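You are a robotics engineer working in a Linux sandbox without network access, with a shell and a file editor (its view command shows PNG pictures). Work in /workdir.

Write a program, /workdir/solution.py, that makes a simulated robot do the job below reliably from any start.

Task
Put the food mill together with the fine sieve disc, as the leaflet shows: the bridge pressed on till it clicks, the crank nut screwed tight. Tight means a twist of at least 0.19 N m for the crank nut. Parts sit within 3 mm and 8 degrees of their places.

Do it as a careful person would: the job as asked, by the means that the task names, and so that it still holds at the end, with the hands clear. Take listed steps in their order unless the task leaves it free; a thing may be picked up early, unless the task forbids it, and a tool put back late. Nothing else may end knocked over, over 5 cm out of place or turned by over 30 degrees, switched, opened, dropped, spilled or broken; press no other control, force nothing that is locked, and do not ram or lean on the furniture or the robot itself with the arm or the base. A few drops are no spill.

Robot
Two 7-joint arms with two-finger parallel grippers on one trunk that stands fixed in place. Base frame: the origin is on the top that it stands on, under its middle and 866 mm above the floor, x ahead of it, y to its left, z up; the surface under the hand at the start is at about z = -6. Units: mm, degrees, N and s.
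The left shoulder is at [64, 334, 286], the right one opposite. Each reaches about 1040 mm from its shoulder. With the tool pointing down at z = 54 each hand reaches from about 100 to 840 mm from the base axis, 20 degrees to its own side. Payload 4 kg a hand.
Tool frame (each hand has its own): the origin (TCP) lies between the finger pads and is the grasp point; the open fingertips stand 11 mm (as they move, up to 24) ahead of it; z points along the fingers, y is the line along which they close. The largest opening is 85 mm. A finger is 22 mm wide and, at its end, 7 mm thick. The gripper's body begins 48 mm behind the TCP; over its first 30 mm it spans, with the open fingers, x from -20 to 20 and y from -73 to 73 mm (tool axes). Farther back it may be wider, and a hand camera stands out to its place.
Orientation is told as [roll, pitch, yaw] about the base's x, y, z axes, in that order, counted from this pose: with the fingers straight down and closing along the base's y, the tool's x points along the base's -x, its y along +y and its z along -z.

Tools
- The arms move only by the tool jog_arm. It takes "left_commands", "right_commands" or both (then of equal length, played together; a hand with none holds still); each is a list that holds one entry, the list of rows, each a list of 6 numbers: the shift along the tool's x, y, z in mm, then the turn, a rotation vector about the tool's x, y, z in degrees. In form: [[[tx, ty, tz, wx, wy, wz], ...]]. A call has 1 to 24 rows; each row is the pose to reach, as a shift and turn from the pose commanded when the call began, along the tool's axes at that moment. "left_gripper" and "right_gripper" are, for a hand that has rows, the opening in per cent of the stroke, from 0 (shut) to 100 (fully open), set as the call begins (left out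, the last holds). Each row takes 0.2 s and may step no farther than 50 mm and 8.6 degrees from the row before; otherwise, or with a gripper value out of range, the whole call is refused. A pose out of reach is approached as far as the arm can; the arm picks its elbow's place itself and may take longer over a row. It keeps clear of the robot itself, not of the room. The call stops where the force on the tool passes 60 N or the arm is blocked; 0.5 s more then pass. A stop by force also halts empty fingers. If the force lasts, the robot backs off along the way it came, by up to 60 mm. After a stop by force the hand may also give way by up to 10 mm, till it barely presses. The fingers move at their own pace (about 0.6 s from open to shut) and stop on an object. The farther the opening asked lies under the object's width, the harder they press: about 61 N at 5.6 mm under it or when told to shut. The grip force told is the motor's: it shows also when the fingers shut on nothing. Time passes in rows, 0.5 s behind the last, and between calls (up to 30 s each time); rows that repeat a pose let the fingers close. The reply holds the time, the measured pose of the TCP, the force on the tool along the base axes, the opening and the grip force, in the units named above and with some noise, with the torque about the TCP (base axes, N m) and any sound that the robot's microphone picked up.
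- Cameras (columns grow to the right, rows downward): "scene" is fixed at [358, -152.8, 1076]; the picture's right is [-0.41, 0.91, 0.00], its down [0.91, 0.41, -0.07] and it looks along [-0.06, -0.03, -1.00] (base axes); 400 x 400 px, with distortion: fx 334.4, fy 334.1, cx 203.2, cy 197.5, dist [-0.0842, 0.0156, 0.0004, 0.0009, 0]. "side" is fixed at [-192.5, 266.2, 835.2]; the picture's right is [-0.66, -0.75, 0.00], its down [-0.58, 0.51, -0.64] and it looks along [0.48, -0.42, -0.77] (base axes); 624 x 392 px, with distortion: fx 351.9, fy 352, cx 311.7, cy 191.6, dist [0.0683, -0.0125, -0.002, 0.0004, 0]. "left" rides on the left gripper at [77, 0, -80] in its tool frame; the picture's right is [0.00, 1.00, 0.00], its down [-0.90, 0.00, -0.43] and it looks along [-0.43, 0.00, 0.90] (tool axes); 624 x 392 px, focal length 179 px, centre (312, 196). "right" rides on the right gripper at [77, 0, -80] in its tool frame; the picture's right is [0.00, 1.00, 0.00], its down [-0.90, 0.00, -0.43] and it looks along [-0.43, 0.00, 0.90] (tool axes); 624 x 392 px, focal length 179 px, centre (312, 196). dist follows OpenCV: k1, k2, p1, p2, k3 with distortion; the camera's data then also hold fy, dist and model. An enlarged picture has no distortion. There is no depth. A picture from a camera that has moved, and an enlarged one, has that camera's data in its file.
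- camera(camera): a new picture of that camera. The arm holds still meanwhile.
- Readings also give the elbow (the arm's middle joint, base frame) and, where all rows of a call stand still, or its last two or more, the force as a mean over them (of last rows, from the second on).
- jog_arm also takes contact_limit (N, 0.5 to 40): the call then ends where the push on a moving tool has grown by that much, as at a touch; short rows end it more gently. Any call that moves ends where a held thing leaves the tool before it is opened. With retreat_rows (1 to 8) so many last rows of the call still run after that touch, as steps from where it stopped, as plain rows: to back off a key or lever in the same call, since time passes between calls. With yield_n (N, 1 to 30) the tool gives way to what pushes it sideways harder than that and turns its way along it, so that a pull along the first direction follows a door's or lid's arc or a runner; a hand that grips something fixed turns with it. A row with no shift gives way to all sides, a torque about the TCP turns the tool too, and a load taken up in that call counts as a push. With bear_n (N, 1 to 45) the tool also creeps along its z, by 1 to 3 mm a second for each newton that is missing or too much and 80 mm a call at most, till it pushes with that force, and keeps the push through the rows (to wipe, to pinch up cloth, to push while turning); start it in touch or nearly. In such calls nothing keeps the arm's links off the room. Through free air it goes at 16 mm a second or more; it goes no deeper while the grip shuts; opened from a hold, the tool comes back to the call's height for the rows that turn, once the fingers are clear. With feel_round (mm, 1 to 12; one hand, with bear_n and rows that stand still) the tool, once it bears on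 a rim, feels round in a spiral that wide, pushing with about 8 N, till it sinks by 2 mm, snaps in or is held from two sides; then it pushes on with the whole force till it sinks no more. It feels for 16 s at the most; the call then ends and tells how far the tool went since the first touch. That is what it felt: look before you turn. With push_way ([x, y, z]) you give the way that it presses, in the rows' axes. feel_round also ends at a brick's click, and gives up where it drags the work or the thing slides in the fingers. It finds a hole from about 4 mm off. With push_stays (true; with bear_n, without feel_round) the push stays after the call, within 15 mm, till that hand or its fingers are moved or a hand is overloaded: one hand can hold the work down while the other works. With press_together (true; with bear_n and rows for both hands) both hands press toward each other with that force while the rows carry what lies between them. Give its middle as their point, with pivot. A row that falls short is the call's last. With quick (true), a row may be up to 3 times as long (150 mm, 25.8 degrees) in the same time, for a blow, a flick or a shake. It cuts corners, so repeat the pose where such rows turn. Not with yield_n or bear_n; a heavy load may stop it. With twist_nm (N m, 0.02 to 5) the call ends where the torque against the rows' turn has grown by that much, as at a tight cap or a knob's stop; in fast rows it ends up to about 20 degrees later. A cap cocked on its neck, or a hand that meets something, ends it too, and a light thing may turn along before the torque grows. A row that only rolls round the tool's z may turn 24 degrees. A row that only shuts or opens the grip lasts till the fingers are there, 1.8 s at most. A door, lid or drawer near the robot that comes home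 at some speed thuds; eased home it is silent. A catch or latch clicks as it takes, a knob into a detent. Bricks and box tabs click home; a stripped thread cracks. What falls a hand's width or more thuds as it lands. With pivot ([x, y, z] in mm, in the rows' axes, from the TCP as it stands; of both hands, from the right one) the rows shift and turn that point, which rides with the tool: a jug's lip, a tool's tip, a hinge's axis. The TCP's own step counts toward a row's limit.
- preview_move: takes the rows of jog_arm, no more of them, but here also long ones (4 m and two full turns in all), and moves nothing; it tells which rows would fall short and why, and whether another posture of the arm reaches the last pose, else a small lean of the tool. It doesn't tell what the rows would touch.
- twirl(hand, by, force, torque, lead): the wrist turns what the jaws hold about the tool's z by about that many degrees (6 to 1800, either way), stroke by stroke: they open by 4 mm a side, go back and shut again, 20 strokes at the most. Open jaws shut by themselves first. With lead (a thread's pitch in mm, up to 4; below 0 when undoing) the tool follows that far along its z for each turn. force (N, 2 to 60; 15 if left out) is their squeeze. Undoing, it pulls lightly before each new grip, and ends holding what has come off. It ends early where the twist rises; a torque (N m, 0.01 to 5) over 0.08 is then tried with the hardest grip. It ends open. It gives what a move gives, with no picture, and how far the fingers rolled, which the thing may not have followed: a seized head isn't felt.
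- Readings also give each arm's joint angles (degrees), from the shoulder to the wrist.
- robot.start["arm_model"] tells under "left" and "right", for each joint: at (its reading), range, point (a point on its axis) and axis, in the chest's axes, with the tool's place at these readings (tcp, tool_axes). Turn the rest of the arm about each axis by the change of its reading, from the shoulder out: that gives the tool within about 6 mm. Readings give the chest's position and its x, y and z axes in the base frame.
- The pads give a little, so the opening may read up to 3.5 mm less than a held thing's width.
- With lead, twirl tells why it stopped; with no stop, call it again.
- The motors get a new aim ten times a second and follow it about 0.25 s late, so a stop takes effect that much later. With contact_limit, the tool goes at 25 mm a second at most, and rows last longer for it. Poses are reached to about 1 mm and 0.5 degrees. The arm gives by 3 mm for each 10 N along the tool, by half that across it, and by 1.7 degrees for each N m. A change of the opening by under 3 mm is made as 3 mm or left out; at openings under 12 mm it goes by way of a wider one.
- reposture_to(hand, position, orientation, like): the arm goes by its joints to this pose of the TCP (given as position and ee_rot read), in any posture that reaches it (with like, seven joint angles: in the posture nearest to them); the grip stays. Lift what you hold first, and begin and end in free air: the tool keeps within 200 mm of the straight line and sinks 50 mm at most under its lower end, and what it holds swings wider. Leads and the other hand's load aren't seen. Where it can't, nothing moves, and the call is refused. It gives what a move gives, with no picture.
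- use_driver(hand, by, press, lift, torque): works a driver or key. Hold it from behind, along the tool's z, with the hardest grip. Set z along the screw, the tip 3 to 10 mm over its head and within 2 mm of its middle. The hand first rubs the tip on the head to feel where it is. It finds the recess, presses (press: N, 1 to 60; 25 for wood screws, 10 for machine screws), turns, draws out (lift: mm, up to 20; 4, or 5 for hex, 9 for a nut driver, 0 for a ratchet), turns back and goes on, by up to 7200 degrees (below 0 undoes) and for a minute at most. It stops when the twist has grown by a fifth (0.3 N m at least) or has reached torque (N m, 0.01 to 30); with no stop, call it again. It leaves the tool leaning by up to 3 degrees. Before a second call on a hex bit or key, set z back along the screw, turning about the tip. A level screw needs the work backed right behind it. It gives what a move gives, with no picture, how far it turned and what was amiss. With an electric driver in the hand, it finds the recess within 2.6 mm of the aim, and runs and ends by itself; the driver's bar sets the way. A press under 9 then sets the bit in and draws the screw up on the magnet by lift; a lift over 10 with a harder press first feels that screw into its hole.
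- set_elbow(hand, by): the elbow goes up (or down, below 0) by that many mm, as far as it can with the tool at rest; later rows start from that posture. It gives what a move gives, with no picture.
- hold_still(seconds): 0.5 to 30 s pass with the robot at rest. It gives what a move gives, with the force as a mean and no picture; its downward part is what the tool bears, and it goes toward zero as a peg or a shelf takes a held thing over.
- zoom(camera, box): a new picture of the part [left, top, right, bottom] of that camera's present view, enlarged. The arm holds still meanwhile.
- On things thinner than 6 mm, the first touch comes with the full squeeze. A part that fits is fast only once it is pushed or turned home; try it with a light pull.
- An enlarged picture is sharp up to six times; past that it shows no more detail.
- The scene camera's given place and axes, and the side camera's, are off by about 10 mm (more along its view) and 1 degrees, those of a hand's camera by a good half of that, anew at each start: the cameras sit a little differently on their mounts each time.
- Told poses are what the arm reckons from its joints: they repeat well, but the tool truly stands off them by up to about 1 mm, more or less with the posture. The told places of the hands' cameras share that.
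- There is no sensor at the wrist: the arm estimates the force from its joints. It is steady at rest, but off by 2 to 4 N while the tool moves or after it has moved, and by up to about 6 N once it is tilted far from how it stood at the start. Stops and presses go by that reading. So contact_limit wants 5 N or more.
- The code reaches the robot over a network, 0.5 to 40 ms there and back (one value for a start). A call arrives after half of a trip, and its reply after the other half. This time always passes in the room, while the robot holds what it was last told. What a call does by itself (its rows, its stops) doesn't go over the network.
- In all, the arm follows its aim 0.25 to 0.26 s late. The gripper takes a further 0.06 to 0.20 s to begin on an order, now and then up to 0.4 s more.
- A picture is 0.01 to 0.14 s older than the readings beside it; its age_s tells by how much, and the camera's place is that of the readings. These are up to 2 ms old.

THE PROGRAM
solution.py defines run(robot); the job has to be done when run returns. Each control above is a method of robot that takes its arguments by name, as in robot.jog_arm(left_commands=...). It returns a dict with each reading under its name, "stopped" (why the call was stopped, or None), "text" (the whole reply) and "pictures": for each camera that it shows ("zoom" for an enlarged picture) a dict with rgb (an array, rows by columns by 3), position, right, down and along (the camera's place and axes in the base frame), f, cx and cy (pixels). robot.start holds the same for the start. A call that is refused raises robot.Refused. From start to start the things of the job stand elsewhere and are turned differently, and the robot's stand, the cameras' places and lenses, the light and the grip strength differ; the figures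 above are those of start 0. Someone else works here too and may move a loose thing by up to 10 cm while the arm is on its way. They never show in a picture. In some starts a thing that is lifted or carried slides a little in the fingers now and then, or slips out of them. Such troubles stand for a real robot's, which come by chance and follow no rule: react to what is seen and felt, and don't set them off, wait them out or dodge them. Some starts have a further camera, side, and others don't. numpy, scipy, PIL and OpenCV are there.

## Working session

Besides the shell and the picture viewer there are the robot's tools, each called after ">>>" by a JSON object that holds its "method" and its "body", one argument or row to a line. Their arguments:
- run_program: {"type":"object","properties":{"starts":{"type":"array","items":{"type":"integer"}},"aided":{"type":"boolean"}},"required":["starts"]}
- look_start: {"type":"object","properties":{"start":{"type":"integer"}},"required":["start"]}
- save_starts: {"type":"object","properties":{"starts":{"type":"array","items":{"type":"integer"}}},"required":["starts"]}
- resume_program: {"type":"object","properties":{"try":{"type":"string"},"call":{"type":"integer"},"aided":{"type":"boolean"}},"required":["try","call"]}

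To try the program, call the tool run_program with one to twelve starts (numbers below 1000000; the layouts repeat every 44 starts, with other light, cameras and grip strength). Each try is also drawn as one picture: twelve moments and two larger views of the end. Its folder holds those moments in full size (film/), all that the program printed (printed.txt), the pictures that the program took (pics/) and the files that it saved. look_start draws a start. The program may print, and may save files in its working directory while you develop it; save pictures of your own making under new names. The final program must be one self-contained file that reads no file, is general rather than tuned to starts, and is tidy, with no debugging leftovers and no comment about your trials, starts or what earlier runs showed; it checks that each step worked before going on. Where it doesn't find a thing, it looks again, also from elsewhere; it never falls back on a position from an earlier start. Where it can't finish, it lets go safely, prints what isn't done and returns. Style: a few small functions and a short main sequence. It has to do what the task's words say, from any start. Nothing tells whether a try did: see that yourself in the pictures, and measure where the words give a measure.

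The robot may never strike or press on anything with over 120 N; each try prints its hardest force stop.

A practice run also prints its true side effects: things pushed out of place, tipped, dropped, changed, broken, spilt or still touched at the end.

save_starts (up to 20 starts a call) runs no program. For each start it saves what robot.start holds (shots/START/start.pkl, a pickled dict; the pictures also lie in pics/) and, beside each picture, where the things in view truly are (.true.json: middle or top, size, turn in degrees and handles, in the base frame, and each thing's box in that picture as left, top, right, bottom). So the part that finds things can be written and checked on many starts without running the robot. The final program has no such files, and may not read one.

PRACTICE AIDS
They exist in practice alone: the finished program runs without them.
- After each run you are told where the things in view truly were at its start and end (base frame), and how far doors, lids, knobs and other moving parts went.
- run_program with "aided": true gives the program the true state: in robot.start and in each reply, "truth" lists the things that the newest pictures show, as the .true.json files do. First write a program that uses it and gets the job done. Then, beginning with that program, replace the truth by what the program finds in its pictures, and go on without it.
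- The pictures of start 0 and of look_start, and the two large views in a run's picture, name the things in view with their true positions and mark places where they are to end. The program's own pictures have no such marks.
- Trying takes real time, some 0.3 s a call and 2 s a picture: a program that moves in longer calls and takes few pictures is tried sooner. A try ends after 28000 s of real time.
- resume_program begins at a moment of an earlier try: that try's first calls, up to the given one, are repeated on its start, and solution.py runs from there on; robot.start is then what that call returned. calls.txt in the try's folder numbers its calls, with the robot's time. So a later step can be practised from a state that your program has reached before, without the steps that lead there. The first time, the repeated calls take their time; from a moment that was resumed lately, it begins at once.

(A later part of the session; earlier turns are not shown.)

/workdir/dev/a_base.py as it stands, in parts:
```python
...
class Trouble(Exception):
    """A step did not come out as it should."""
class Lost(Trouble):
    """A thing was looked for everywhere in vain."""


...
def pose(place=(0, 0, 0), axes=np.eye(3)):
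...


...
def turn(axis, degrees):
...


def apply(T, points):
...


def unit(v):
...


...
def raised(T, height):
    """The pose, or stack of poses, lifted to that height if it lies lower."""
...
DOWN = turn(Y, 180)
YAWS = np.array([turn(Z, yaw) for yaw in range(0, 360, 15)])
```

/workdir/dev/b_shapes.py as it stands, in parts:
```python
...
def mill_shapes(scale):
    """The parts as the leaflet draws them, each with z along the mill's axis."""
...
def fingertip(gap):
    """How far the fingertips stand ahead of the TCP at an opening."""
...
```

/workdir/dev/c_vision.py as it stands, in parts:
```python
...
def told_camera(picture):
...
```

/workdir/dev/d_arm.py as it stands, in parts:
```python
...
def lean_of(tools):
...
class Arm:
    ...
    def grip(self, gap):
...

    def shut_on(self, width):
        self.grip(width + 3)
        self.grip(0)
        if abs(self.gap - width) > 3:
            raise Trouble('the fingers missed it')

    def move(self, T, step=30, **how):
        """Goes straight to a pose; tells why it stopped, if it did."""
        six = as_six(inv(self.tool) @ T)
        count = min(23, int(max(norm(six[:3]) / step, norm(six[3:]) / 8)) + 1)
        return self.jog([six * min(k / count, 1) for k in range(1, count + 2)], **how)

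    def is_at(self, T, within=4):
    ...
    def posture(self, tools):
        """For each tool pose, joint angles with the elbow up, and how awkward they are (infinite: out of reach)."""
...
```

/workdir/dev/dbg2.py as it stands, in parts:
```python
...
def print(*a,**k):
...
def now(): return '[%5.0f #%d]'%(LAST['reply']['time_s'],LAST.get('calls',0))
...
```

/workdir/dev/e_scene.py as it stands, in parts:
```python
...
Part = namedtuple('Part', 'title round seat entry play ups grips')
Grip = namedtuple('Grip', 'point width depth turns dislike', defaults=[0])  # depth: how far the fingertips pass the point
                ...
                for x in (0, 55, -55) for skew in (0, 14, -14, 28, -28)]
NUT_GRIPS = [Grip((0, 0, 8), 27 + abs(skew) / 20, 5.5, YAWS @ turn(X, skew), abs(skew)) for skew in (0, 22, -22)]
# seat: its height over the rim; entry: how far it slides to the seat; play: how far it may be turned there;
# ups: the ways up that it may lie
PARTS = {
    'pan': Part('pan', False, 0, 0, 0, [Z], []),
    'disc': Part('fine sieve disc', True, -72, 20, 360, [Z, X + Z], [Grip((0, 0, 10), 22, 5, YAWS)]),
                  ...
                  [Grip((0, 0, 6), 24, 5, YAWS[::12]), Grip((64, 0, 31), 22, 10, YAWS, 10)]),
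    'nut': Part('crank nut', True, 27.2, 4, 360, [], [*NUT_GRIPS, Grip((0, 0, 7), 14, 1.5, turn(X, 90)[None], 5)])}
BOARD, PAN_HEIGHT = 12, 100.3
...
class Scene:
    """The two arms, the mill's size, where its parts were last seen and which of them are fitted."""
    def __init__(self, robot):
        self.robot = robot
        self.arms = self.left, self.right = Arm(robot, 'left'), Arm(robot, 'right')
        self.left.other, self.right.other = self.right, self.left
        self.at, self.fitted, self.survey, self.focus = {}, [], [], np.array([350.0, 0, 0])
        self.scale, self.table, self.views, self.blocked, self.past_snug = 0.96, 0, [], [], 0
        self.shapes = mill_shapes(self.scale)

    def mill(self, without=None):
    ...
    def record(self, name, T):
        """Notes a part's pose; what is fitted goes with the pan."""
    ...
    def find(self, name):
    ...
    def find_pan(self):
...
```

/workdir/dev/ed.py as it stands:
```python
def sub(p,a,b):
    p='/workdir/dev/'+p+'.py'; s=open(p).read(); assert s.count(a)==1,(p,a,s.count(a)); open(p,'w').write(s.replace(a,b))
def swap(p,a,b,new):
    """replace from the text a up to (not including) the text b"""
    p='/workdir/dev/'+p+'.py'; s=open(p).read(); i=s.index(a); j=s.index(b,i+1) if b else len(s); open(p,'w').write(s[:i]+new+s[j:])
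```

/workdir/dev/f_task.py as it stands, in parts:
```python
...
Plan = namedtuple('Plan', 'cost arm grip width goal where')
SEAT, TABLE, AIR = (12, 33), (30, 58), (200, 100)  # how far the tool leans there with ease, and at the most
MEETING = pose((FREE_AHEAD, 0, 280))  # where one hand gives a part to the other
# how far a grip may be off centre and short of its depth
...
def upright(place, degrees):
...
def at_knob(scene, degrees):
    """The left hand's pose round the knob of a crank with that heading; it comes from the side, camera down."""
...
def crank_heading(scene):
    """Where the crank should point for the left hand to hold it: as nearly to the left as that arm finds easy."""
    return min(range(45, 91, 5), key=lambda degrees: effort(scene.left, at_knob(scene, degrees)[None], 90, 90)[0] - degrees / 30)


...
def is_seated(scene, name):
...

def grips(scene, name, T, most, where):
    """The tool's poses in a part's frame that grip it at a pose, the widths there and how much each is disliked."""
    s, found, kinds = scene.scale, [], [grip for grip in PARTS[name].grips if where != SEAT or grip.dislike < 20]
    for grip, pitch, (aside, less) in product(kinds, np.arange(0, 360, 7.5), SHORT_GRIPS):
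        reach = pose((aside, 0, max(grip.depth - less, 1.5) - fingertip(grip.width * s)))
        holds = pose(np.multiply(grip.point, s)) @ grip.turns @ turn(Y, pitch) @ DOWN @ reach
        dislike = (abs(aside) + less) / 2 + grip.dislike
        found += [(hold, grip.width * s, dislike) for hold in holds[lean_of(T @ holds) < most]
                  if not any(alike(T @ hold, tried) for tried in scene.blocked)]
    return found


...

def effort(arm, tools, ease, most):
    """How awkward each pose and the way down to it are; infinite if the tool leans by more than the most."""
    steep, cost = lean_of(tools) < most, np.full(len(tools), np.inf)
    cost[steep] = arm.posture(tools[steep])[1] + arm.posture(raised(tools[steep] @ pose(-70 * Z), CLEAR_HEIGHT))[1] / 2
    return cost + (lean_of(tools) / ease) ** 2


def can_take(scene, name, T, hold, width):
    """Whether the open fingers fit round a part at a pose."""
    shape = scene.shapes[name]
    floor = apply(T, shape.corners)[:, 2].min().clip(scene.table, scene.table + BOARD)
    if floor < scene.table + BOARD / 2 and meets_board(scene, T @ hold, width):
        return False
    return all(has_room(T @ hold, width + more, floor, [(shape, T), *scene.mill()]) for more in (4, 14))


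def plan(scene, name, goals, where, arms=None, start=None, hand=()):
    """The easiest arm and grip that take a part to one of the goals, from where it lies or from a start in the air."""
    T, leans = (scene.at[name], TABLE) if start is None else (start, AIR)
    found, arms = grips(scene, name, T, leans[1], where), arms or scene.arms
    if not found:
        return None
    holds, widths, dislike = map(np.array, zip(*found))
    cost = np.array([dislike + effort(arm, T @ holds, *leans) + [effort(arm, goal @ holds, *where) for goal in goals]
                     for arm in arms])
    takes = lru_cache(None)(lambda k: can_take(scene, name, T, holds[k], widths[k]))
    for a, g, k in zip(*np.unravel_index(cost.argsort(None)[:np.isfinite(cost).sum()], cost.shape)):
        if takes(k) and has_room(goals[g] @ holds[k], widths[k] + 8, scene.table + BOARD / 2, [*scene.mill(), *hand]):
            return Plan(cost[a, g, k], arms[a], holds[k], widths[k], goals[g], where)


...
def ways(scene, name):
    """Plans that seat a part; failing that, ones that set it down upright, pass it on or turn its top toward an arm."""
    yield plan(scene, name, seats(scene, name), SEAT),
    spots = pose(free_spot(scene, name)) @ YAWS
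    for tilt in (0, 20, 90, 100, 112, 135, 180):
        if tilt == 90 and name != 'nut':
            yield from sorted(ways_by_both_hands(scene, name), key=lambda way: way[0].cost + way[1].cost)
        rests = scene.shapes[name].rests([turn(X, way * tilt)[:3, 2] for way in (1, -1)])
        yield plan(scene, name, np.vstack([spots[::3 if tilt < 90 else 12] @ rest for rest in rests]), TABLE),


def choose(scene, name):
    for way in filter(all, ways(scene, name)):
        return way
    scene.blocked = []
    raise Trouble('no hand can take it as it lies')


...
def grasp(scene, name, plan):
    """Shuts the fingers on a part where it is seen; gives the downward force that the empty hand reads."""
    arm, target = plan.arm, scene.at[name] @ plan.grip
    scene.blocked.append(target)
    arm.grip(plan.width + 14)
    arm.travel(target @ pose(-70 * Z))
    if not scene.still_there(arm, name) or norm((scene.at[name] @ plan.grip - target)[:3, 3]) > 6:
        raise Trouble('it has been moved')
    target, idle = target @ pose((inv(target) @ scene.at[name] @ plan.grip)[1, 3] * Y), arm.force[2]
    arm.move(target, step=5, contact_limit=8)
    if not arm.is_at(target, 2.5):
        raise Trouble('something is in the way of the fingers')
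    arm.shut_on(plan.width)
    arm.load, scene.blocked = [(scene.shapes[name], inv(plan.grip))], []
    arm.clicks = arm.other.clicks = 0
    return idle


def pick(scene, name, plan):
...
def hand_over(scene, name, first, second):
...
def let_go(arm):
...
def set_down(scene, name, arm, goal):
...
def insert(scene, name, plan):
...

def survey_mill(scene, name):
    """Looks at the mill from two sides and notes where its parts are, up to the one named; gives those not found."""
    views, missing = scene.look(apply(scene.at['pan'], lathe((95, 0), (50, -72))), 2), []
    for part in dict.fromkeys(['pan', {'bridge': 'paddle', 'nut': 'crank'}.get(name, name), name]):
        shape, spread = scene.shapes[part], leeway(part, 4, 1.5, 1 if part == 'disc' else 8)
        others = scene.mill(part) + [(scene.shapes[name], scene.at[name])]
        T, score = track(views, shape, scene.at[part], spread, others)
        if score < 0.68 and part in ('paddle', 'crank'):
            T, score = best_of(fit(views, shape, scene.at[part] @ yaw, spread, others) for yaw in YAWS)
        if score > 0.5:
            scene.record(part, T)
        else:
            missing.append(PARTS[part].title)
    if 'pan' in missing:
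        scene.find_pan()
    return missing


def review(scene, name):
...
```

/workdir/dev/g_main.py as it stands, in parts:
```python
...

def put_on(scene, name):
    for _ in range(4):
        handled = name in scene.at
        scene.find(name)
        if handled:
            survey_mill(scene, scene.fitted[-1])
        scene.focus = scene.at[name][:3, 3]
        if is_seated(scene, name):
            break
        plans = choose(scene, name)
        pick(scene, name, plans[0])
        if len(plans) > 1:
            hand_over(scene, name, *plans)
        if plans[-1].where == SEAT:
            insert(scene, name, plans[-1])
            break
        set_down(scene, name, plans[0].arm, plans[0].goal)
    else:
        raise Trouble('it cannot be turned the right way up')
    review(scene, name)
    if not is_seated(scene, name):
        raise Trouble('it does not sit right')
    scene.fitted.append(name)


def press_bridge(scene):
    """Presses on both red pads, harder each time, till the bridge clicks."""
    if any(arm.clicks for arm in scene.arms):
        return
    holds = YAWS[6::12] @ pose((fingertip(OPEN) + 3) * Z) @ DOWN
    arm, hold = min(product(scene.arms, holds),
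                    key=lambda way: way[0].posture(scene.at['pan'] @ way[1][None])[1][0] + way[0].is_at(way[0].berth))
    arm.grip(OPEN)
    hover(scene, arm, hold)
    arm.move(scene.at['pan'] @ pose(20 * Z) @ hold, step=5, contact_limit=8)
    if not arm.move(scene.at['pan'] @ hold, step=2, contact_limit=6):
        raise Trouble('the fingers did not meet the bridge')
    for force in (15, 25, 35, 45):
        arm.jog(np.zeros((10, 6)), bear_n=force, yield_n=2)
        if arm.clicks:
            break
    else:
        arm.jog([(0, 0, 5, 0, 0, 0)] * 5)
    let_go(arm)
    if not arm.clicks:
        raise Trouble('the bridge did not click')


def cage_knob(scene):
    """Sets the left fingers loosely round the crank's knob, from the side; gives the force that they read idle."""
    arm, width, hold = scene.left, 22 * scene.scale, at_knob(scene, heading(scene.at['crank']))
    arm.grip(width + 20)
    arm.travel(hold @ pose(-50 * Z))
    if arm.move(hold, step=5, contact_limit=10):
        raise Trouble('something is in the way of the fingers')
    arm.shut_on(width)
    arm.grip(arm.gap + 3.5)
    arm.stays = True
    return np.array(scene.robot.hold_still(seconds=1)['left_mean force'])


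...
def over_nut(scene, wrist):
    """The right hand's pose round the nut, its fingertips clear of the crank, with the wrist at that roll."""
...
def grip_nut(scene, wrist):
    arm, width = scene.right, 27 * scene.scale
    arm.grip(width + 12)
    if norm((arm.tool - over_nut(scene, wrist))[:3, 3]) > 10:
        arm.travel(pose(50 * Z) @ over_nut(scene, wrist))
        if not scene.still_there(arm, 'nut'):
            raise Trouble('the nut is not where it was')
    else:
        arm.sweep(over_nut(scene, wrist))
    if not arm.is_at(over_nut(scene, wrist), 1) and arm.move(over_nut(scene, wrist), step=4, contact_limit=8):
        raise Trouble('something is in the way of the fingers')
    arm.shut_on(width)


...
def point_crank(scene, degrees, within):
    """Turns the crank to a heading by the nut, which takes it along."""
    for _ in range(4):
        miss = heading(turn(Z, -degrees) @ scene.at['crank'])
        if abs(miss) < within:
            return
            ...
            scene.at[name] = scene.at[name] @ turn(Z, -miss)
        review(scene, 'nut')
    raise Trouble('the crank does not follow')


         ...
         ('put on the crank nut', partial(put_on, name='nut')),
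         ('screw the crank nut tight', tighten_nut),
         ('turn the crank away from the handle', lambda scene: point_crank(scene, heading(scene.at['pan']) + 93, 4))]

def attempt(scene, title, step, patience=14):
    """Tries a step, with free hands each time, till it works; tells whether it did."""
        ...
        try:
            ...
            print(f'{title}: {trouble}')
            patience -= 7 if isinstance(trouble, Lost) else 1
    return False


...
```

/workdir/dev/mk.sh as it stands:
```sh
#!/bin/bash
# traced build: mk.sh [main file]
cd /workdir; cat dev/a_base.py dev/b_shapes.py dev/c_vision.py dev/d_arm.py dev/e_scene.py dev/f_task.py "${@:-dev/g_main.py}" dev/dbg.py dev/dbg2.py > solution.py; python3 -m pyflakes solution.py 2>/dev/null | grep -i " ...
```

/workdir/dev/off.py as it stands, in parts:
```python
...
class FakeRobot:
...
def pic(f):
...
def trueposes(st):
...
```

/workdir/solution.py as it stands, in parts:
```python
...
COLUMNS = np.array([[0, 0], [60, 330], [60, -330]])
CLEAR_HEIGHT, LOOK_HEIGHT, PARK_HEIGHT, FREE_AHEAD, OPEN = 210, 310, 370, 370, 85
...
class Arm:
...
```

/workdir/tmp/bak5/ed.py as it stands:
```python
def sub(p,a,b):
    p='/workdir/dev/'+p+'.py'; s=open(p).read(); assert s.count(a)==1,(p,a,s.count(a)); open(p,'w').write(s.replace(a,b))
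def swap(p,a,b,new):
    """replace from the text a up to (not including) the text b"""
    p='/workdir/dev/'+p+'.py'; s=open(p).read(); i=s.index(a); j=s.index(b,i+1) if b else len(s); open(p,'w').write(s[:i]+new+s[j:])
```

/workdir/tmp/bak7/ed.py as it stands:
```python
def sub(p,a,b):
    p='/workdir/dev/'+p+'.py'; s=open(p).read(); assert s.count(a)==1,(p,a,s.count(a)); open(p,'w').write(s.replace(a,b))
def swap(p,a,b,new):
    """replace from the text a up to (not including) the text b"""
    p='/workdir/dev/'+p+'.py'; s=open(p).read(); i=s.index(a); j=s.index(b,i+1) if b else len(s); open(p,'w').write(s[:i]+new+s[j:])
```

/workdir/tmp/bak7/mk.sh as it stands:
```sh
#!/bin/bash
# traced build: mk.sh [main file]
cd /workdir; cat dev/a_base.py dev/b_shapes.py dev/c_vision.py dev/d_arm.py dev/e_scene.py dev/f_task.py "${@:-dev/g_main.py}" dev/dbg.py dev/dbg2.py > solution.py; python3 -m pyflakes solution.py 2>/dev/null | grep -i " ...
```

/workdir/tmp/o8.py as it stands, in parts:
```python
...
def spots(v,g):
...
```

```bash
cd /workdir && python3 - <<'E'
import sys; sys.path.insert(0,'dev')
from ed import *
swap('e_scene','NUT_GRIPS =','# seat: its','''NUT_GRIPS = [Grip((0, 0, 8), 27, 5.5, YAWS), Grip((0, 0, 7), 14, 1.5, turn(X, 90)[None], 5)] + [
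    Grip((0, 0, 8), width, 5.5, YAWS[::2] @ turn(X, way * skew), skew)
    for skew, width in ((22, 28), (44, 26.5), (66, 22)) for way in (1, -1)]
''')
sub('e_scene','[*NUT_GRIPS, Grip((0, 0, 7), 14, 1.5, turn(X, 90)[None], 5)])}','NUT_GRIPS)}')
sub('f_task','''SEAT, TABLE, AIR = (12, 33), (30, 58), (200, 100)  # how far the tool leans there with ease, and at the most
''','''Limits = namedtuple('Limits', 'ease most dislike')  # how far the tool leans with ease and at the most; how poor a grip may be
SEAT, TABLE, ANYHOW, AIR = Limits(12, 33, 20), Limits(30, 58, 40), Limits(30, 58, 99), Limits(200, 100, 40)
''')
sub('f_task','def grips(scene, name, T, most, where):','def grips(scene, name, T, most, poorest):')
sub('f_task','if where != SEAT or grip.dislike < 20]','if grip.dislike < poorest]')
sub('f_task','grips(scene, name, T, leans[1], where)','grips(scene, name, T, leans.most, where.dislike)')
swap('f_task','def effort(','def can_take','''def effort(arm, tools, limits):
    """How awkward each pose and the way down to it are; infinite if the tool leans too far."""
    steep, cost = lean_of(tools) < limits.most, np.full(len(tools), np.inf)
    cost[steep] = arm.posture(tools[steep])[1] + arm.posture(raised(tools[steep] @ pose(-70 * Z), CLEAR_HEIGHT))[1] / 2
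    return cost + (lean_of(tools) / limits.ease) ** 2


''')
sub('f_task','effort(arm, T @ holds, *leans) + [effort(arm, goal @ holds, *where)','effort(arm, T @ holds, leans) + [effort(arm, goal @ holds, where)')
sub('f_task','at_knob(scene, degrees)[None], 90, 90)','at_knob(scene, degrees)[None], AIR)')
sub('f_task','''        yield plan(scene, name, np.vstack([spots[::3 if tilt < 90 else 12] @ rest for rest in rests]), TABLE),''','''        every, where = (3, TABLE) if tilt < 90 else (12, ANYHOW)
        yield plan(scene, name, np.vstack([spots[::every] @ rest for rest in rests]), where),''')
E
time CASES='[(t,y) for t in (50,65,90) for y in (-75,-60,-45,45,60,75)]+[(90,130),(90,-130)]' python3 tmp/p4.py 38 25 4 7
```

```text
38 50,-75:r24/7S>20(7) 50,-60:r24/7S>20(7) 50,-45:r22/13S>20(8) 50,45:l16/33>90(8) 50,60:r21/23S>90(9) 50,75:r21/23S>90(8) 65,-75:r23/23S>20(4) 65,-60:r35/12S>20(4) 65,-45:l18/29S>20(4) 65,45:l17/21>90(5) 65,60:r29/15>90(5) 65,75:r29/15>90(5) 90,-75:r30/30F>90(3) 90,-60:r21/21>90(3) 90,-45:r21/21>90(3) 90,45:r21/21>90(3) 90,60:r21/21>90(3) 90,75:r27/27>90(3) 90,130:r21/21>90(3) 90,-130:r21/21>90(3)
25 50,-75:l16/41>20(7) 50,-60:r22/13S>20(7) 50,-45:r13/37>0(3) 50,45:l29/23(1) 50,60:r16/41>20(7) 50,75:l16/19>20(6) 65,-75:r29/17S>20(4) 65,-60:l2/26>90(6) 65,-45:r13/32>20(4) 65,45:l37/30(0) 65,60:l45/21S>20(4) 65,75:r36/17>90(6) 90,-75:l0/0F>90(4) 90,-60:l8/8F>90(4) 90,-45:l8/8>90(4) 90,45:r17/17>90(5) 90,60:r21/21>90(3) 90,75:l8/8F>90(3) 90,130:l8/8>90(4) 90,-130:r17/17>90(4)
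4 50,-75:r27/5S>20(7) 50,-60:r22/13S>20(7) 50,-45:r22/13S>20(7) 50,45:r22/48>20(7) 50,60:r22/48>20(7) 50,75:l21/23S>90(9) 65,-75:r35/12S>20(4) 65,-60:r38/30>90(6) 65,-45:l18/29S>20(4) 65,45:r23/17>90(5) 65,60:r29/15>90(6) 65,75:r25/0F>90(5) 90,-75:r30/30F>90(4) 90,-60:r30/30F>90(3) 90,-45:r22/22>90(3) 90,45:r21/21>90(3) 90,60:r27/27>90(3) 90,75:r40/40>90(3) 90,130:r21/21>90(3) 90,-130:r21/21>90(4)
7 50,-75:r27/30(1) 50,-60:l22/30(1) 50,-45:r36/15(1) 50,45:l22/30(1) 50,60:l27/30(1) 50,75:l12/52>0(4) 65,-75:l18/33>20(5) 65,-60:l18/33>20(5) 65,-45:r51/15(0) 65,45:l13/32>20(5) 65,60:l18/33>20(4) 65,75:l18/33>20(4) 90,-75:l15/15>90(3) 90,-60:l17/17>90(4) 90,-45:r15/55>20(2) 90,45:l21/56>20(2) 90,60:l17/17>90(4) 90,75:r17/17>90(4) 90,130:l17/17>90(3) 90,-130:r17/17>90(4)
real	2m58.146s
user	5m10.107s
sys	0m32.988s
```

```bash
cd /workdir && AT="{'nut':(140,-177,-1)}" python3 dev/cold.py 374 158 87 -92.2 0.936 6 7 5
```

```text
(no output)
```

>>> {"method": "resume_program", "body": {
  "try": "039_start126",
  "call": 326
}}

```text
start 126: the program ran to its end; ended at 1349 s after 220 calls; force stops 0; side effects: none; picture: runs/045_start126/film.png
truly, at the start (base frame, mm): food mill pan middle [332.0, 159.0, 44.0], turned -92.0 degrees; fine sieve disc middle [233.0, 417.0, 18.0], turned -58.0 degrees; mill paddle middle [319.0, -92.0, 44.0], turned 78.0 degrees; mill crank middle [284.0, -179.0, 32.0], turned -96.0 degrees; mill bridge middle [377.0, -126.0, 17.0], turned -96.0 degrees; crank nut middle [136.0, -174.0, 3.0], turned 61.0 degrees; nutcracker lever middle [681.0, 273.0, 217.0], turned to -0.0 degrees (shut 0.0, open 62.0); nutcracker middle [647.0, 276.0, 32.0], turned -96.0 degrees; food mill leaflet middle [569.0, -8.0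, 124.0], turned -96.0 degrees; citrus press lever middle [711.0, 521.0, 338.0], turned to -0.0 degrees (shut 0.0, open 65.0); food mill left board middle [348.0, 423.0, -3.0], turned -96.0 degrees; coarse sieve disc middle [419.0, 473.0, 18.0], turned -96.0 degrees; food mill right board middle [295.0, -118.0, 12.0], turned -96.0 degrees; citrus press middle [670.0, 525.0, 93.0], turned -96.0 degrees; nut mill crank middle [680.0, -139.0, 88.0], turned to 0.0 degrees (shut 0.0, open 360.0); hazelnut cup middle [227.0, -319.0, 29.0], turned -126.0 degrees
truly, at the end (base frame, mm): food mill pan middle [332.0, 159.0, 44.0], turned -92.0 degrees; fine sieve disc middle [375.0, 157.0, 33.0], turned 139.0 degrees; mill paddle middle [375.0, 168.0, 68.0], turned 2.0 degrees; mill crank middle [375.0, 188.0, 115.0], turned 90.0 degrees; mill bridge middle [375.0, 158.0, 90.0], turned 88.0 degrees; crank nut middle [375.0, 157.0, 118.0], turned -24.0 degrees; juice glass middle [308.0, 621.0, 35.0], turned 84.0 degrees; oat cup middle [211.0, -479.0, 29.0], turned -126.0 degrees; muesli bowl middle [411.0, -464.0, 19.0], turned 84.0 degrees; coarse sieve disc middle [419.0, 473.0, 18.0], turned -96.0 degrees; citrus press lever middle [711.0, 521.0, 338.0], turned to -0.0 degrees (shut 0.0, open 65.0); food mill left board middle [348.0, 423.0, -3.0], turned -96.0 degrees; oat flaker crank middle [642.0, -517.0, 88.0], turned to 0.0 degrees (shut 0.0, open 360.0); hazelnut cup middle [227.0, -319.0, 29.0], turned -126.0 degrees
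truly, parts that move: nutcracker lever turns from 0 (shut) to 62 (open) degrees: -0 at the start, -0 to -0 on the way, -0 at the end; citrus press lever turns from 0 (shut) to 65 (open) degrees: -0 at the start, -0 to -0 on the way, -0 at the end; nut mill crank turns from 0 (shut) to 360 (open) degrees: 0 at the start, 0 to 0 on the way, 0 at the end; oat flaker crank turns from 0 (shut) to 360 (open) degrees: 0 at the start, 0 to 0 on the way, 0 at the end
The food mill is put together.
```

```bash
cd /workdir && grep -av "joints allow\|review" runs/045_start126/trace.txt | cut -c1-220 | tail -32; ls runs/045_start126/*nut.jpg
```

```text
   >>> [  790 #4] jog_arm  left hand out of reach, approached as far as the arm can: row 4 (row 4: the arm would meet the robot's body; short by 18.0 mm and 0.0 degrees)
   fit [  845 #33] calibrate pan 0.99 [375.8 157.1  86.3] up[0. 0.] h-92.5 d [ 0.9  1.9 -0.7 -0.  -0.  -0.3]
[  845 #33] calibrate right True scale 0.937 table -8.0 mount [-1.09 -1.56  7.52 -0.16  0.34 -0.01] [375.9 157.1  86. ] up[0. 0.] h-92.4 [1.3  1.3  1.29]
   fit [  876 #47] calibrate pan 0.78 [375.1 157.9  86.4] up[0.1 0. ] h-92.1 d [-0.8 -0.9  0.4 -0.  -0.   0.3]
[  876 #47] calibrate left True scale 0.940 table -8.8 mount [ 1.5   1.72  9.62  0.2  -0.67 -0.11] [374.3 157.8  85.5] up[0.1 0. ] h-92.2 [1.3  1.3  1.29]
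[  902 #61] STEP cold True
[  930 #73] measure nut True [0.33, 0.26, -0.18]
[  985 #84] plan nut False ('left', array([-1. , 15. , 23.9]), 'lean 17/23 cost 26.6', '[ 139.7 -177.5    0.7] up[-0.65  0.57  0.51] h-131.3', '->', '[ 233.6 -175.9    0.7] up[-13.9 -13.9] h-45.0')
   fit [  999 #88] still_there nut 0.90 [ 140.3 -177.8    1.3] up[-0.65  0.57  0.51] h-132.9 d [-0.2  0.8 -0.3  0.1  0.1 -3.3]
   fit [ 1011 #96] check_load nut 0.94 [ 140.2 -178.6   30.8] up[-0.64  0.56  0.53] h-131.7 d [ 0.4 -0.1 -0.5 -0.7  0.2 -1. ]
[ 1011 #96] picked nut 26.8 of 26.3 slid [ 0.4 -0.1 -0.5 -0.7  0.2 -1. ]
[ 1062 #117] measure nut True [0.92, 0.2, 0.75]
[ 1096 #124] plan nut True ('left', array([ 0. ,  0. , 25.8]), 'lean 1/0 cost 1.1', '[ 230.5 -177.7    3. ] up[-0.6 -0.9] h-31.1', '->', '[373.3 157.4 110.9] up[0. 0.] h-92.1')
   fit [ 1109 #128] still_there nut 0.80 [ 230.6 -178.1    3.1] up[-0.5 -1. ] h-34.5 d [ 0.4 -0.3  0.1  0.   0.  -3.4]
[ 1116 #131] TROUBLE the fingers missed it ['attempt', 'attempt', 'put_on', 'pick', 'grasp', 'shut_on']
put on the crank nut: the fingers missed it
[ 1151 #148] measure nut False [-0.21, -0.08, -0.18]
[ 1209 #161] sightings [([195, -139, -9], 0.83), ([242, -51, -9], 0.7)]
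[ 1240 #175] measure nut True [0.88, 0.39, 0.75]
[ 1278 #182] plan nut True ('left', array([ 0. , -0. , 25.8]), 'lean 3/0 cost 0.5', '[ 197.  -134.8    3.2] up[3.2 0. ] h90.1', '->', '[373.2 157.3 111. ] up[0. 0.] h-92.1')
   fit [ 1292 #186] still_there nut 0.76 [ 196.9 -135.6    3.4] up[ 3.3 -0.1] h93.0 d [-0.8  0.1  0.2  0.  -0.1  2.8]
   fit [ 1304 #194] check_load nut 0.91 [ 198.7 -135.4   34.4] up[-0.5 -0.1] h89.2 d [ 0.2 -0.6  1.3 -3.7 -0.3 -1. ]
[ 1304 #194] picked nut 26.4 of 25.4 slid [ 0.2 -0.6  1.3 -3.7 -0.3 -1. ]
   fit [ 1314 #199] still_there pan 0.91 [374.5 158.2  85.4] up[ 0.1 -0. ] h-92.1 d [-0.3  0.4 -0.  -0.1  0.  -0.1]
   fit [ 1314 #200] check_load nut 0.89 [372.7 157.2 184.7] up[-0.8  0.1] h-92.2 d [-0.   0.   0.   0.6 -0.1 -0.3]
   fit [ 1319 #202] check_load nut 0.90 [372.8 157.3 126.8] up[0.1 0.3] h-90.1 d [ 0.   0.1 -0.1  0.2 -0.   2.2]
   fit [ 1319 #203] still_there pan 0.90 [374.4 158.4  85.6] up[ 0.1 -0. ] h-92.1 d [-0.2 -0.1  0.2  0.1 -0.   0. ]
[ 1325 #207] lowered 1.0 off [ 0.8  0.3  1.  -0.1 -0.3  0. ] F [-1.3 -0.3  0.5]
[ 1341 #218] STEP put on the crank nut True
[ 1349 #220] STEP take the hands away True
The food mill is put together.
cpu 151
runs/045_start126/ov088_still_there_nut.jpg
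runs/045_start126/ov096_check_load_nut.jpg
runs/045_start126/ov128_still_there_nut.jpg
runs/045_start126/ov186_still_there_nut.jpg
runs/045_start126/ov194_check_load_nut.jpg
runs/045_start126/ov200_check_load_nut.jpg
runs/045_start126/ov202_check_load_nut.jpg
runs/045_start126/ov218_review_nut.jpg
```

```bash
cd /workdir && python3 dev/lg.py 045_start126 left 125 134; SC=0.6 python3 dev/mont.py tmp/a.png 3 runs/045_start126/ov{088,096,128}*nut.jpg
```

```text
#125 {commands: (3,[0,0,0,0,0,0]),gripper: 46.3297808455206} > 1100.9 [374.5,90.1,309.7] [-4, -14, 106] F [0.0,-0.4,0.2] w 40.0
#126 {commands: (13,[237.9,214.8,27.7,-12.9,8.5,-88.3])} > 1104.1 [228.2,-178.4,209.5] [-1, 1, -166] F [-0.1,1.0,-0.2] w 39.6
#127 {contact_limit: 10,commands: (5,[-0.6,2.8,110.7,-0.1,-0.1,-0.2])} > 1109.2 [229.8,-179.4,99.4] [-1, 1, -166] F [-0.1,0.7,-0.6] w 39.6
#129 {contact_limit: 8,commands: (16,[-0.3,0.3,70.7,-0,-0,0.2])} > 1113.5 [229.9,-179.0,28.5] [-1, 1, -166] F [0.8,0.0,-0.3] w 40.0
#130 {commands: (3,[0,0,0,0,0,0]),gripper: 33.38860437493237} > 1114.8 [229.9,-179.0,28.4] [-1, 1, -166] F [-0.5,0.1,-0.6] w 28.8
#131 {commands: (3,[0,0,0,0,0,0]),gripper: 0} > 1116.3 [230.0,-179.0,28.4] [-1, 0, -166] F [0.8,-0.1,-0.1] w 0.0
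#132 {commands: (3,[0,0,0,0,0,0]),gripper: 10.588235294117647} > 1117.6 [229.9,-179.1,28.5] [-1, 1, -166] F [1.8,-0.3,0.2] w 10.0
#133 {commands: (7,[0,-0,-60,0,0,-0])} > 1119.6 [229.4,-180.0,89.0] [-1, 1, -166] F [-1.1,0.6,-0.5] w 10.0
#134 {commands: (8,[1.7,-1.5,-121,0,-0,0])} > 1121.7 [229.7,-179.6,209.4] [-1, 1, -166] F [0.2,0.7,-1.0] w 10.0
```

View /workdir/tmp/a.png

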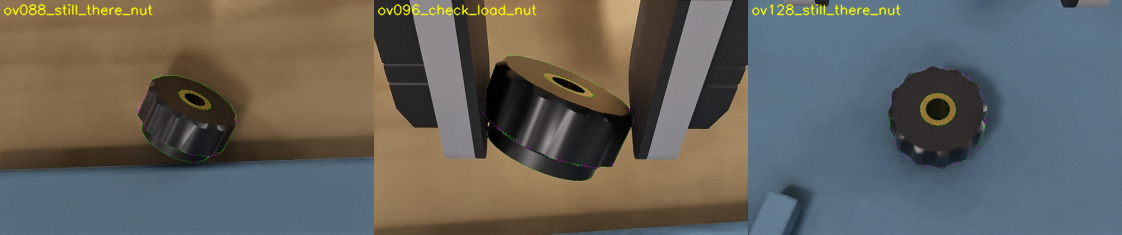

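```bash
cd /workdir && cat > tmp/b4.py <<'E'
exec(open('/workdir/dev/off.py').read())
P=np.array([353,153,5.]);R=[]
# foot, knee, top in the 220 px crops
obs={'659':[(108,72),(112,100),(140,148)],'703':[(114,79),(120,108),(152,157)],'695':[(124,68),(126,95),(146,138)],'476':[(120,70),(112,95),(110,134)],'706':[(170,68),None,None],'311':[(148,82),None,None]}
for j in range(3):
    A=0;b=0
    for k,o in obs.items():
        if not o[j]: continue
        p=pic(f'/workdir/runs/039_start92/pics/{k}_zoom.png');C=told_camera(p);q=apply(inv(C),P[None])[0];c=q[:2]/q[2]*p['f']
        u=c+(np.array(o[j])-110)/(110/(50*p['f']/q[2]));d=unit(C[:3,:3]@np.r_[u,p['f']]);M=np.eye(3)-np.outer(d,d);A=A+M;b=b+M@C[:3,3]
    x=apply(inv(upright((324,194,98),-95)),np.linalg.solve(A,b)[None])[0];print(x,norm(x[:2]),np.degrees(np.arctan2(x[1],x[0])))
sc=Scene(FakeRobot(0));out=[]
for st in range(44):
    s,P=trueposes(st);T=P['pan']
    holds=pose((0,-125*s,fingertip(18)-18))@YAWS[6::12]@DOWN
    out.append('%d(%d,%d):'%(st,*T[:2,3])+'/'.join('%.0f'%min(a.posture(T@np.array([pose(),pose(-d*Y)])@h)[1].sum() for a in sc.arms for h in holds) for d in (100,130)))
print(*out)
E
python3 tmp/b4.py
```

```text
[ 64.79  31.58 -86.34] 72.07578303346001 25.9817265894592
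[ 55.11  30.55 -78.87] 63.0120554725128 29.000358969398075
[ 52.29  23.29 -51.05] 57.24290246832747 24.006649905168405
0(388,-63):0/0 1(313,53):0/inf 2(362,6):0/0 3(332,181):inf/inf 4(323,194):inf/inf 5(399,85):1/1 6(361,-45):0/0 7(416,116):0/0 8(406,179):inf/inf 9(338,153):1/1 10(412,101):1/1 11(396,107):1/1 12(382,127):inf/inf 13(379,156):1/inf 14(367,115):0/0 15(417,117):1/1 16(389,71):0/0 17(377,15):0/0 18(380,55):0/0 19(360,73):0/0 20(327,-16):0/inf 21(334,103):1/inf 22(357,-17):0/0 23(423,140):1/1 24(379,67):0/0 25(396,91):1/1 26(321,139):inf/inf 27(340,-67):0/0 28(321,173):inf/inf 29(375,-59):0/0 30(372,147):0/0 31(397,134):1/inf 32(359,133):inf/inf 33(300,124):inf/inf 34(396,55):0/0 35(354,-29):0/0 36(414,-35):0/0 37(405,141):1/1 38(373,157):1/inf 39(256,88):0/1 40(318,201):1/1 41(382,87):0/0 42(372,-61):1/inf 43(337,143):inf/inf
```

```bash
cd /workdir && cat > tmp/b4.py <<'E'
exec(open('/workdir/dev/off.py').read())
sc=Scene(FakeRobot(0))
for ls in ([(0,0),(25,0),(-25,0)],[(0,0),(0,-20)],[(a,b) for a in (0,25,-25) for b in (0,-20)]):
  out=[]
  for st in range(44):
    s,P=trueposes(st);T=P['pan']
    holds=np.vstack([pose((0,-125*s,-10))@turn(Y,a)@turn(X,b)@YAWS[6::12]@DOWN@pose((8-fingertip(18))*Z) for a,b in ls])
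    out.append('%.0f'%min(a.posture(np.array([T@h,raised(T@h,210),T@pose(-130*Y)@h]))[1].sum() for a in sc.arms for h in holds))
  print(*out)
print(*['%.0f'%norm((trueposes(st)[1]['pan']@(0,-300,0,1))[:2]-COLUMNS,axis=1).min() for st in range(44)])
E
python3 tmp/b4.py
```

```text
0 inf 0 0 1 0 0 0 0 0 0 0 0 0 0 0 0 0 0 0 inf 0 0 0 0 0 0 1 0 0 0 0 0 inf 0 0 0 0 0 1 0 0 0 0
0 0 0 inf inf 0 0 0 1 1 0 0 1 1 0 0 0 0 0 0 0 1 0 0 0 0 inf 0 inf 0 0 0 1 inf 0 0 0 0 2 0 2 0 0 inf
0 0 0 0 0 0 0 0 0 0 0 0 0 0 0 0 0 0 0 0 0 0 0 0 0 0 0 0 0 0 0 0 0 0 0 0 0 0 0 0 0 0 0 0
144 50 72 125 115 165 87 158 142 134 176 170 124 164 113 167 137 81 156 127 43 166 58 158 156 172 162 154 141 110 129 159 165 157 101 75 169 174 163 545 127 99 155 146
```

```bash
cd /workdir && python3 - <<'E'
import sys; sys.path.insert(0,'dev')
from ed import *
sub('a_base','''    """A thing was looked for everywhere in vain."""''','''    """A thing cannot be seen, or cannot be taken where it lies."""''')
sub('e_scene','''NUT_GRIPS = [''','''HANDLE_GRIPS = [Grip((0, -130, -10), 19, 8, turn(Y, lean) @ YAWS[6::12]) for lean in (0, 25, -25)]
NUT_GRIPS = [''')
sub('e_scene',"Part('pan', False, 0, 0, 0, [Z], [])","Part('pan', False, 0, 0, 0, [Z], HANDLE_GRIPS)")
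sub('e_scene','''        self.shapes = mill_shapes(self.scale)
''','''        self.shapes, self.way_home = mill_shapes(self.scale), None
''')
swap('d_arm','    def shut_on(','    def move(','''    def shut_on(self, T, width):
        """Slides the open fingers round a thing and shuts them on it."""
        if not self.is_at(T, 1):
            self.move(T, step=5, contact_limit=8)
        if not self.is_at(T, 2.5):
            raise Trouble('something is in the way of the fingers')
        self.grip(width + 3)
        self.grip(0)
        if abs(self.gap - width) > 3:
            raise Trouble('the fingers missed it')

''')
sub('f_task','''    arm.move(target, step=5, contact_limit=8)
    if not arm.is_at(target, 2.5):
        raise Trouble('something is in the way of the fingers')
    arm.shut_on(plan.width)
''','''    arm.shut_on(target, plan.width)
''')
sub('g_main','''    if arm.move(hold, step=5, contact_limit=10):
        raise Trouble('something is in the way of the fingers')
    arm.shut_on(width)
''','''    arm.shut_on(hold, width)
''')
sub('g_main','''    if not arm.is_at(over_nut(scene, wrist), 1) and arm.move(over_nut(scene, wrist), step=4, contact_limit=8):
        raise Trouble('something is in the way of the fingers')
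    arm.shut_on(width)
''','''    arm.shut_on(over_nut(scene, wrist), width)
''')
sub('f_task','''    scene.blocked = []
    raise Trouble('no hand can take it as it lies')
''','''    trouble, scene.blocked = Trouble if scene.blocked else Lost, []
    raise trouble('no hand can take it as it lies')
''')
sub('f_task','''def survey_mill(''','''def slide_pan(scene, way):
    """Slides the pan over the table by its handle."""
    arm, start = way.arm, scene.at['pan']
    grasp(scene, 'pan', way)
    arm.load = []
    arm.move(way.goal @ way.grip, step=5, contact_limit=20)
    scene.record('pan', pose((arm.tool - start @ way.grip)[:3, 3] * (1, 1, 0)) @ start)
    let_go(arm)
    scene.find_pan()
    scene.focus = start[:3, 3]


def draw_pan_aside(scene):
    """Bares what may have rolled under the pan; the handle's end stays clear of the trunk."""
    home = scene.at['pan']
    way = plan(scene, 'pan', home @ pose(-min(140, norm(home[:2, 3]) - 240) * Y)[None], TABLE)
    if way and not scene.way_home:
        slide_pan(scene, way)
        scene.way_home = way._replace(goal=home)


def survey_mill(''')
swap('g_main','def put_on(','def press_bridge','''def bring(scene, name):
    """Finds a part and takes it to its seat, or else to where it lies better; tells whether it is in the mill now."""
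    handled = name in scene.at
    scene.find(name)
    if handled:
        survey_mill(scene, scene.fitted[-1])
    scene.focus = scene.at[name][:3, 3]
    if is_seated(scene, name):
        return True
    plans = choose(scene, name)
    pick(scene, name, plans[0])
    if len(plans) > 1:
        hand_over(scene, name, *plans)
    if plans[-1].where != SEAT:
        set_down(scene, name, plans[0].arm, plans[0].goal)
        return False
    insert(scene, name, plans[-1])
    return True


def put_on(scene, name):
    try:
        if not any(bring(scene, name) for _ in range(4)):
            raise Trouble('it cannot be turned the right way up')
    except Lost:
        draw_pan_aside(scene)
        raise
    review(scene, name)
    if not is_seated(scene, name):
        raise Trouble('it does not sit right')
    scene.fitted.append(name)


''')
sub('g_main','''    review(scene, 'nut')
    point_crank(scene, crank_heading(scene), 12)
''','''    review(scene, 'nut')
    point_crank(scene, crank_heading(scene), 12)
''')
sub('g_main','''def cage_knob(''','''def return_pan(scene):
    if scene.way_home:
        scene.find_pan()
        slide_pan(scene, scene.way_home)


def cage_knob(''')
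sub('g_main','''         ('screw the crank nut tight',''','''         ('have the pan in its place', return_pan),
         ('screw the crank nut tight',''')
sub('g_main','patience -= 7 if','patience -= 5 if')
sub('g_main','patience=14','patience=16')
E
grep -n zoom runs/039_start92/calls.txt | awk '{printf "%s(%s) ",$1,$2}' | sed 's/[0-9]*://g' | cut -c850-1200; ls runs/039_start92/pics/*zoom.png | grep -n "454\|463"; grep zoom runs/039_start92/calls.txt | sed -n '88,96p'
```

```text
(790.3) 336(796.6) 339(799.1) 345(812.7) 351(829.2) 354(850.5) 361(870.3) 369(881.6) 380(909.3) 383(914.6) 387(924.0) 390(948.6) 394(958.7) 402(982.5) 410(993.9) 418(1006.8) 421(1011.6) 425(1020.0) 428(1046.4) 431(1051.2) 434(1056.5) 437(1060.0) 441(1067.9) 444(1072.6) 447(1101.5) 450(1106.3) 454(1115.3) 457(1117.7) 460(1123.0) 463(1127.9) 466(1149.
96:runs/039_start92/pics/454_zoom.png
97:runs/039_start92/pics/463_zoom.png
361 870.3 s zoom
369 881.6 s zoom
380 909.3 s zoom
383 914.6 s zoom
387 924.0 s zoom
390 948.6 s zoom
394 958.7 s zoom
402 982.5 s zoom
410 993.9 s zoom
```

```bash
cd /workdir && AT="{'nut':(300,-100,12)}" python3 dev/cold.py 324 194 98 -95 1.0 6 99 16
```

```text
(no output)
```

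>>> {"method": "resume_program", "body": {
  "try": "039_start92",
  "call": 418
}}

```text
start 92: the program ran to its end; ended at 2185 s after 556 calls; force stops 0; side effects: none; picture: runs/046_start92/film.png
truly, at the start (base frame, mm): food mill pan middle [279.0, 198.0, 54.0], turned -95.0 degrees; fine sieve disc middle [199.0, 395.0, 26.0], turned -114.0 degrees; mill paddle middle [300.0, -11.0, 52.0], turned 160.0 degrees; mill crank middle [269.0, -141.0, 39.0], turned -92.0 degrees; mill bridge middle [364.0, -81.0, 23.0], turned -92.0 degrees; crank nut middle [107.0, -181.0, 5.0], turned -177.0 degrees; nutcracker lever middle [635.0, 336.0, 210.0], turned to -0.0 degrees (shut 0.0, open 62.0); food mill leaflet middle [549.0, 49.0, 131.0], turned -93.0 degrees; food mill right board middle [276.0, -77.0, 18.0], turned -92.0 degrees; food mill left board middle [298.0, 466.0, 4.0], turned -92.0 degrees; citrus press lever middle [652.0, 586.0, 339.0], turned to -0.0 degrees (shut 0.0, open 65.0); coarse sieve disc middle [357.0, 519.0, 26.0], turned -92.0 degrees; nutcracker middle [603.0, 337.0, 36.0], turned -92.0 degrees; hazelnut cup middle [220.0, -282.0, 36.0], turned -122.0 degrees
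truly, at the end (base frame, mm): food mill pan middle [273.0, 201.0, 54.0], turned -96.0 degrees; fine sieve disc middle [317.0, 196.0, 42.0], turned 155.0 degrees; mill paddle middle [329.0, 197.0, 78.0], turned -88.0 degrees; mill crank middle [351.0, 195.0, 128.0], turned -2.0 degrees; mill bridge middle [318.0, 196.0, 101.0], turned 84.0 degrees; crank nut middle [319.0, 196.0, 126.0], turned -64.0 degrees; coarse sieve disc middle [357.0, 519.0, 26.0], turned -92.0 degrees; food mill left board middle [298.0, 466.0, 4.0], turned -92.0 degrees; oat cup middle [214.0, -442.0, 36.0], turned -122.0 degrees; muesli bowl middle [413.0, -416.0, 24.0], turned 88.0 degrees; nutcracker lever middle [635.0, 336.0, 210.0], turned to -0.0 degrees (shut 0.0, open 62.0); oat flaker crank middle [647.0, -455.0, 95.0], turned to 0.0 degrees (shut 0.0, open 360.0)
truly, parts that move: nutcracker lever turns from 0 (shut) to 62 (open) degrees: -0 at the start, -0 to -0 on the way, -0 at the end; citrus press lever turns from 0 (shut) to 65 (open) degrees: -0 at the start, -0 to -0 on the way, -0 at the end; oat flaker crank turns from 0 (shut) to 360 (open) degrees: 0 at the start, 0 to 0 on the way, 0 at the end; nut mill crank turns from 0 (shut) to 360 (open) degrees: 0 at the start, 0 to 0 on the way, 0 at the end
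The food mill is put together.
```

```bash
cd /workdir; grep -av "joints allow\|review\|stroke\|grip_nut" runs/046_start92/trace.txt | cut -c1-190 | tail -70
```

```text
   fit [ 1057 #31] calibrate pan 0.78 [324.1 196.5  94. ] up[ 0. -0.] h-94.4 d [-2.5 -0.2 -4.  -0.   0.   0.6]
[ 1057 #31] calibrate right True scale 0.987 table -1.3 mount [-5.3  -2.    8.63  0.42 -0.11 -0.01] [323.6 194.4  97.7] up[ 0. -0.] h-94.8 [1.3  1.3  1.29]
   fit [ 1086 #44] calibrate pan 0.89 [323.  194.9  99.2] up[ 0.1 -0.1] h-94.6 d [-0.5 -0.7  1.5 -0.   0.   0.1]
[ 1086 #44] calibrate left True scale 0.986 table -1.1 mount [-5.66  0.37 -8.07  0.64  0.75  0.  ] [323.3 194.7  97.8] up[ 0.1 -0.1] h-94.9 [1.28 1.29 1.28]
[ 1111 #57] STEP cold True
[ 1131 #67] measure nut False [0.0, -0.0, -0.04]
[ 1177 #78] sightings []
[ 1192 #87] sightings []
[ 1209 #98] sightings []
[ 1227 #108] sightings []
[ 1242 #118] sightings [([215, -10, -2], 0.76), ([345, 140, -2], 0.67)]
[ 1263 #130] measure nut False [-0.01, -0.05, 0.07]
[ 1310 #141] measure nut False [0.09, -0.03, -0.06]
[ 1363 #154] sightings [([230, -412, -2], 0.68)]
[ 1380 #164] measure nut False [-0.89, -0.74, -0.88]
[ 1434 #176] sightings []
[ 1456 #187] sightings []
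[ 1456 #187] sightings []
[ 1456 #187] sightings []
[ 1483 #200] sightings []
[ 1483 #200] sightings []
[ 1483 #200] sightings []
[ 1508 #213] sightings []
[ 1526 #223] sightings []
[ 1526 #223] TROUBLE the crank nut is nowhere to be seen ['run', 'attempt', 'attempt', 'put_on', '<genexpr>', 'bring', 'find']
   fit [ 1542 #229] still_there pan 0.83 [324.  194.3  98.1] up[-0.1 -0. ] h-95.5 d [ 0.1  0.3  0.3  0.1 -0.  -0.5]
[ 1575 #244] measure pan True
put on the crank nut: the crank nut is nowhere to be seen
[ 1599 #255] measure nut False [0.01, 0.03, -0.08]
[ 1642 #264] sightings [([348, 154, -2], 0.83)]
[ 1661 #274] measure nut True [1.02, 0.75, 0.25]
[ 1701 #281] plan nut True ('left', array([ 2.4, -0. , 25.9]), 'lean 8/8 cost 0.8', '[351.9 153.4  -0.8] up[ 1.5 -1.1] h53.0', '->', '[186.6 206.9 123.9] up[0. 0.] h-50.3')
   fit [ 1713 #285] still_there nut 0.80 [352.1 153.7  -1. ] up[ 1.4 -1.1] h52.2 d [ 0.3 -0.  -0.2 -0.1 -0.1 -0.8]
   fit [ 1725 #293] check_load nut 0.87 [352.1 152.5  28.6] up[ 1.9 -1.7] h50.3 d [-0.3  0.  -0.8  0.3 -0.  -2.3]
[ 1725 #293] picked nut 25.5 of 26.6 slid [-0.3  0.  -0.8  0.3 -0.  -2.3]
   fit [ 1732 #297] still_there pan 0.92 [185.8 206.6  97.1] up[0. 0.] h-95.4 d [-0.2 -0.4  0.  -0.1 -0.1 -0.1]
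   fit [ 1732 #298] check_load nut 0.86 [186.5 207.2 183.2] up[0.  0.2] h-47.2 d [ 0.2  0.   0.1 -0.  -0.2  3.2]
   fit [ 1736 #300] check_load nut 0.85 [186.3 207.6 139.8] up[0.1 0.1] h-53.2 d [-0.2 -0.  -0.2 -0.1  0.  -3.1]
   fit [ 1736 #301] still_there pan 0.92 [185.9 206.4  97.1] up[0.1 0.1] h-95.4 d [ 0.2  0.1  0.  -0.1 -0.1 -0.1]
[ 1741 #303] lowered -0.2 off [-0.  -0.3 -0.2 -0.1 -0.1 -0.1] F [-1.8 -0.3  1.3]
[ 1756 #313] STEP put on the crank nut True
[ 1775 #321] measure pan True
   fit [ 1796 #328] still_there pan 0.81 [186.8 205.5  97.3] up[ 0.  -0.1] h-95.0 d [0.5 0.8 0.  0.1 0.1 0.4]
[ 1827 #342] measure pan True
[ 1827 #342] STEP have the pan in its place True
[ 1873 #357] caged 25.2 lean 65 [-69.6  57.  -43.7 123.6 -21.8  51.6 -39.8] [-1.23 -1.06 -1.84]
   fit [ 1885 #362] still_there nut 0.82 [320.9 195.2 124.2] up[3.  2.3] h-43.7 d [ 0.5 -0.6 -0.2 -0.1  0.   2. ]
[ 2137 #535] STEP screw the crank nut tight True
   fit [ 2149 #539] still_there nut 0.81 [317.7 196.5 119.3] up[0.8 0.3] h2.0 d [ 0.   0.2  0.2 -0.   0.  -0.4]
[ 2174 #553] STEP turn the crank away from the handle True
[ 2185 #556] STEP take the hands away True
The food mill is put together.
cpu 254
```

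```bash
cd /workdir
mkdir -p tmp/bak9 && cp dev/[a-g]_*.py tmp/bak9/ && bash dev/mk.sh && wc -l solution.py && grep -a "stroke" runs/046_start92/trace.txt | tail -4 | cut -c1-200
```

```text
1438 solution.py
[ 2085 #494] stroke 18 168 129:0.289 124:0.346 118:0.384 125 [320.9 195.5 146.6] [ 0.4  2.8 -0.4]
[ 2095 #504] stroke 30 198 129:0.233 123:0.316 117:0.327 111:0.340 106:0.352 113 [320.5 195.5 146.3] [-1.5  0.5  0.6]
[ 2104 #513] stroke 24 222 129:0.221 124:0.342 118:0.316 112:0.359 119 [319.8 195.3 146.9] [0.3 1.4 2. ]
[ 2112 #520] stroke 12 234 129:0.257 124:0.383 131 [320.3 195.6 147. ] [-0.5  0.3  1.4]
```

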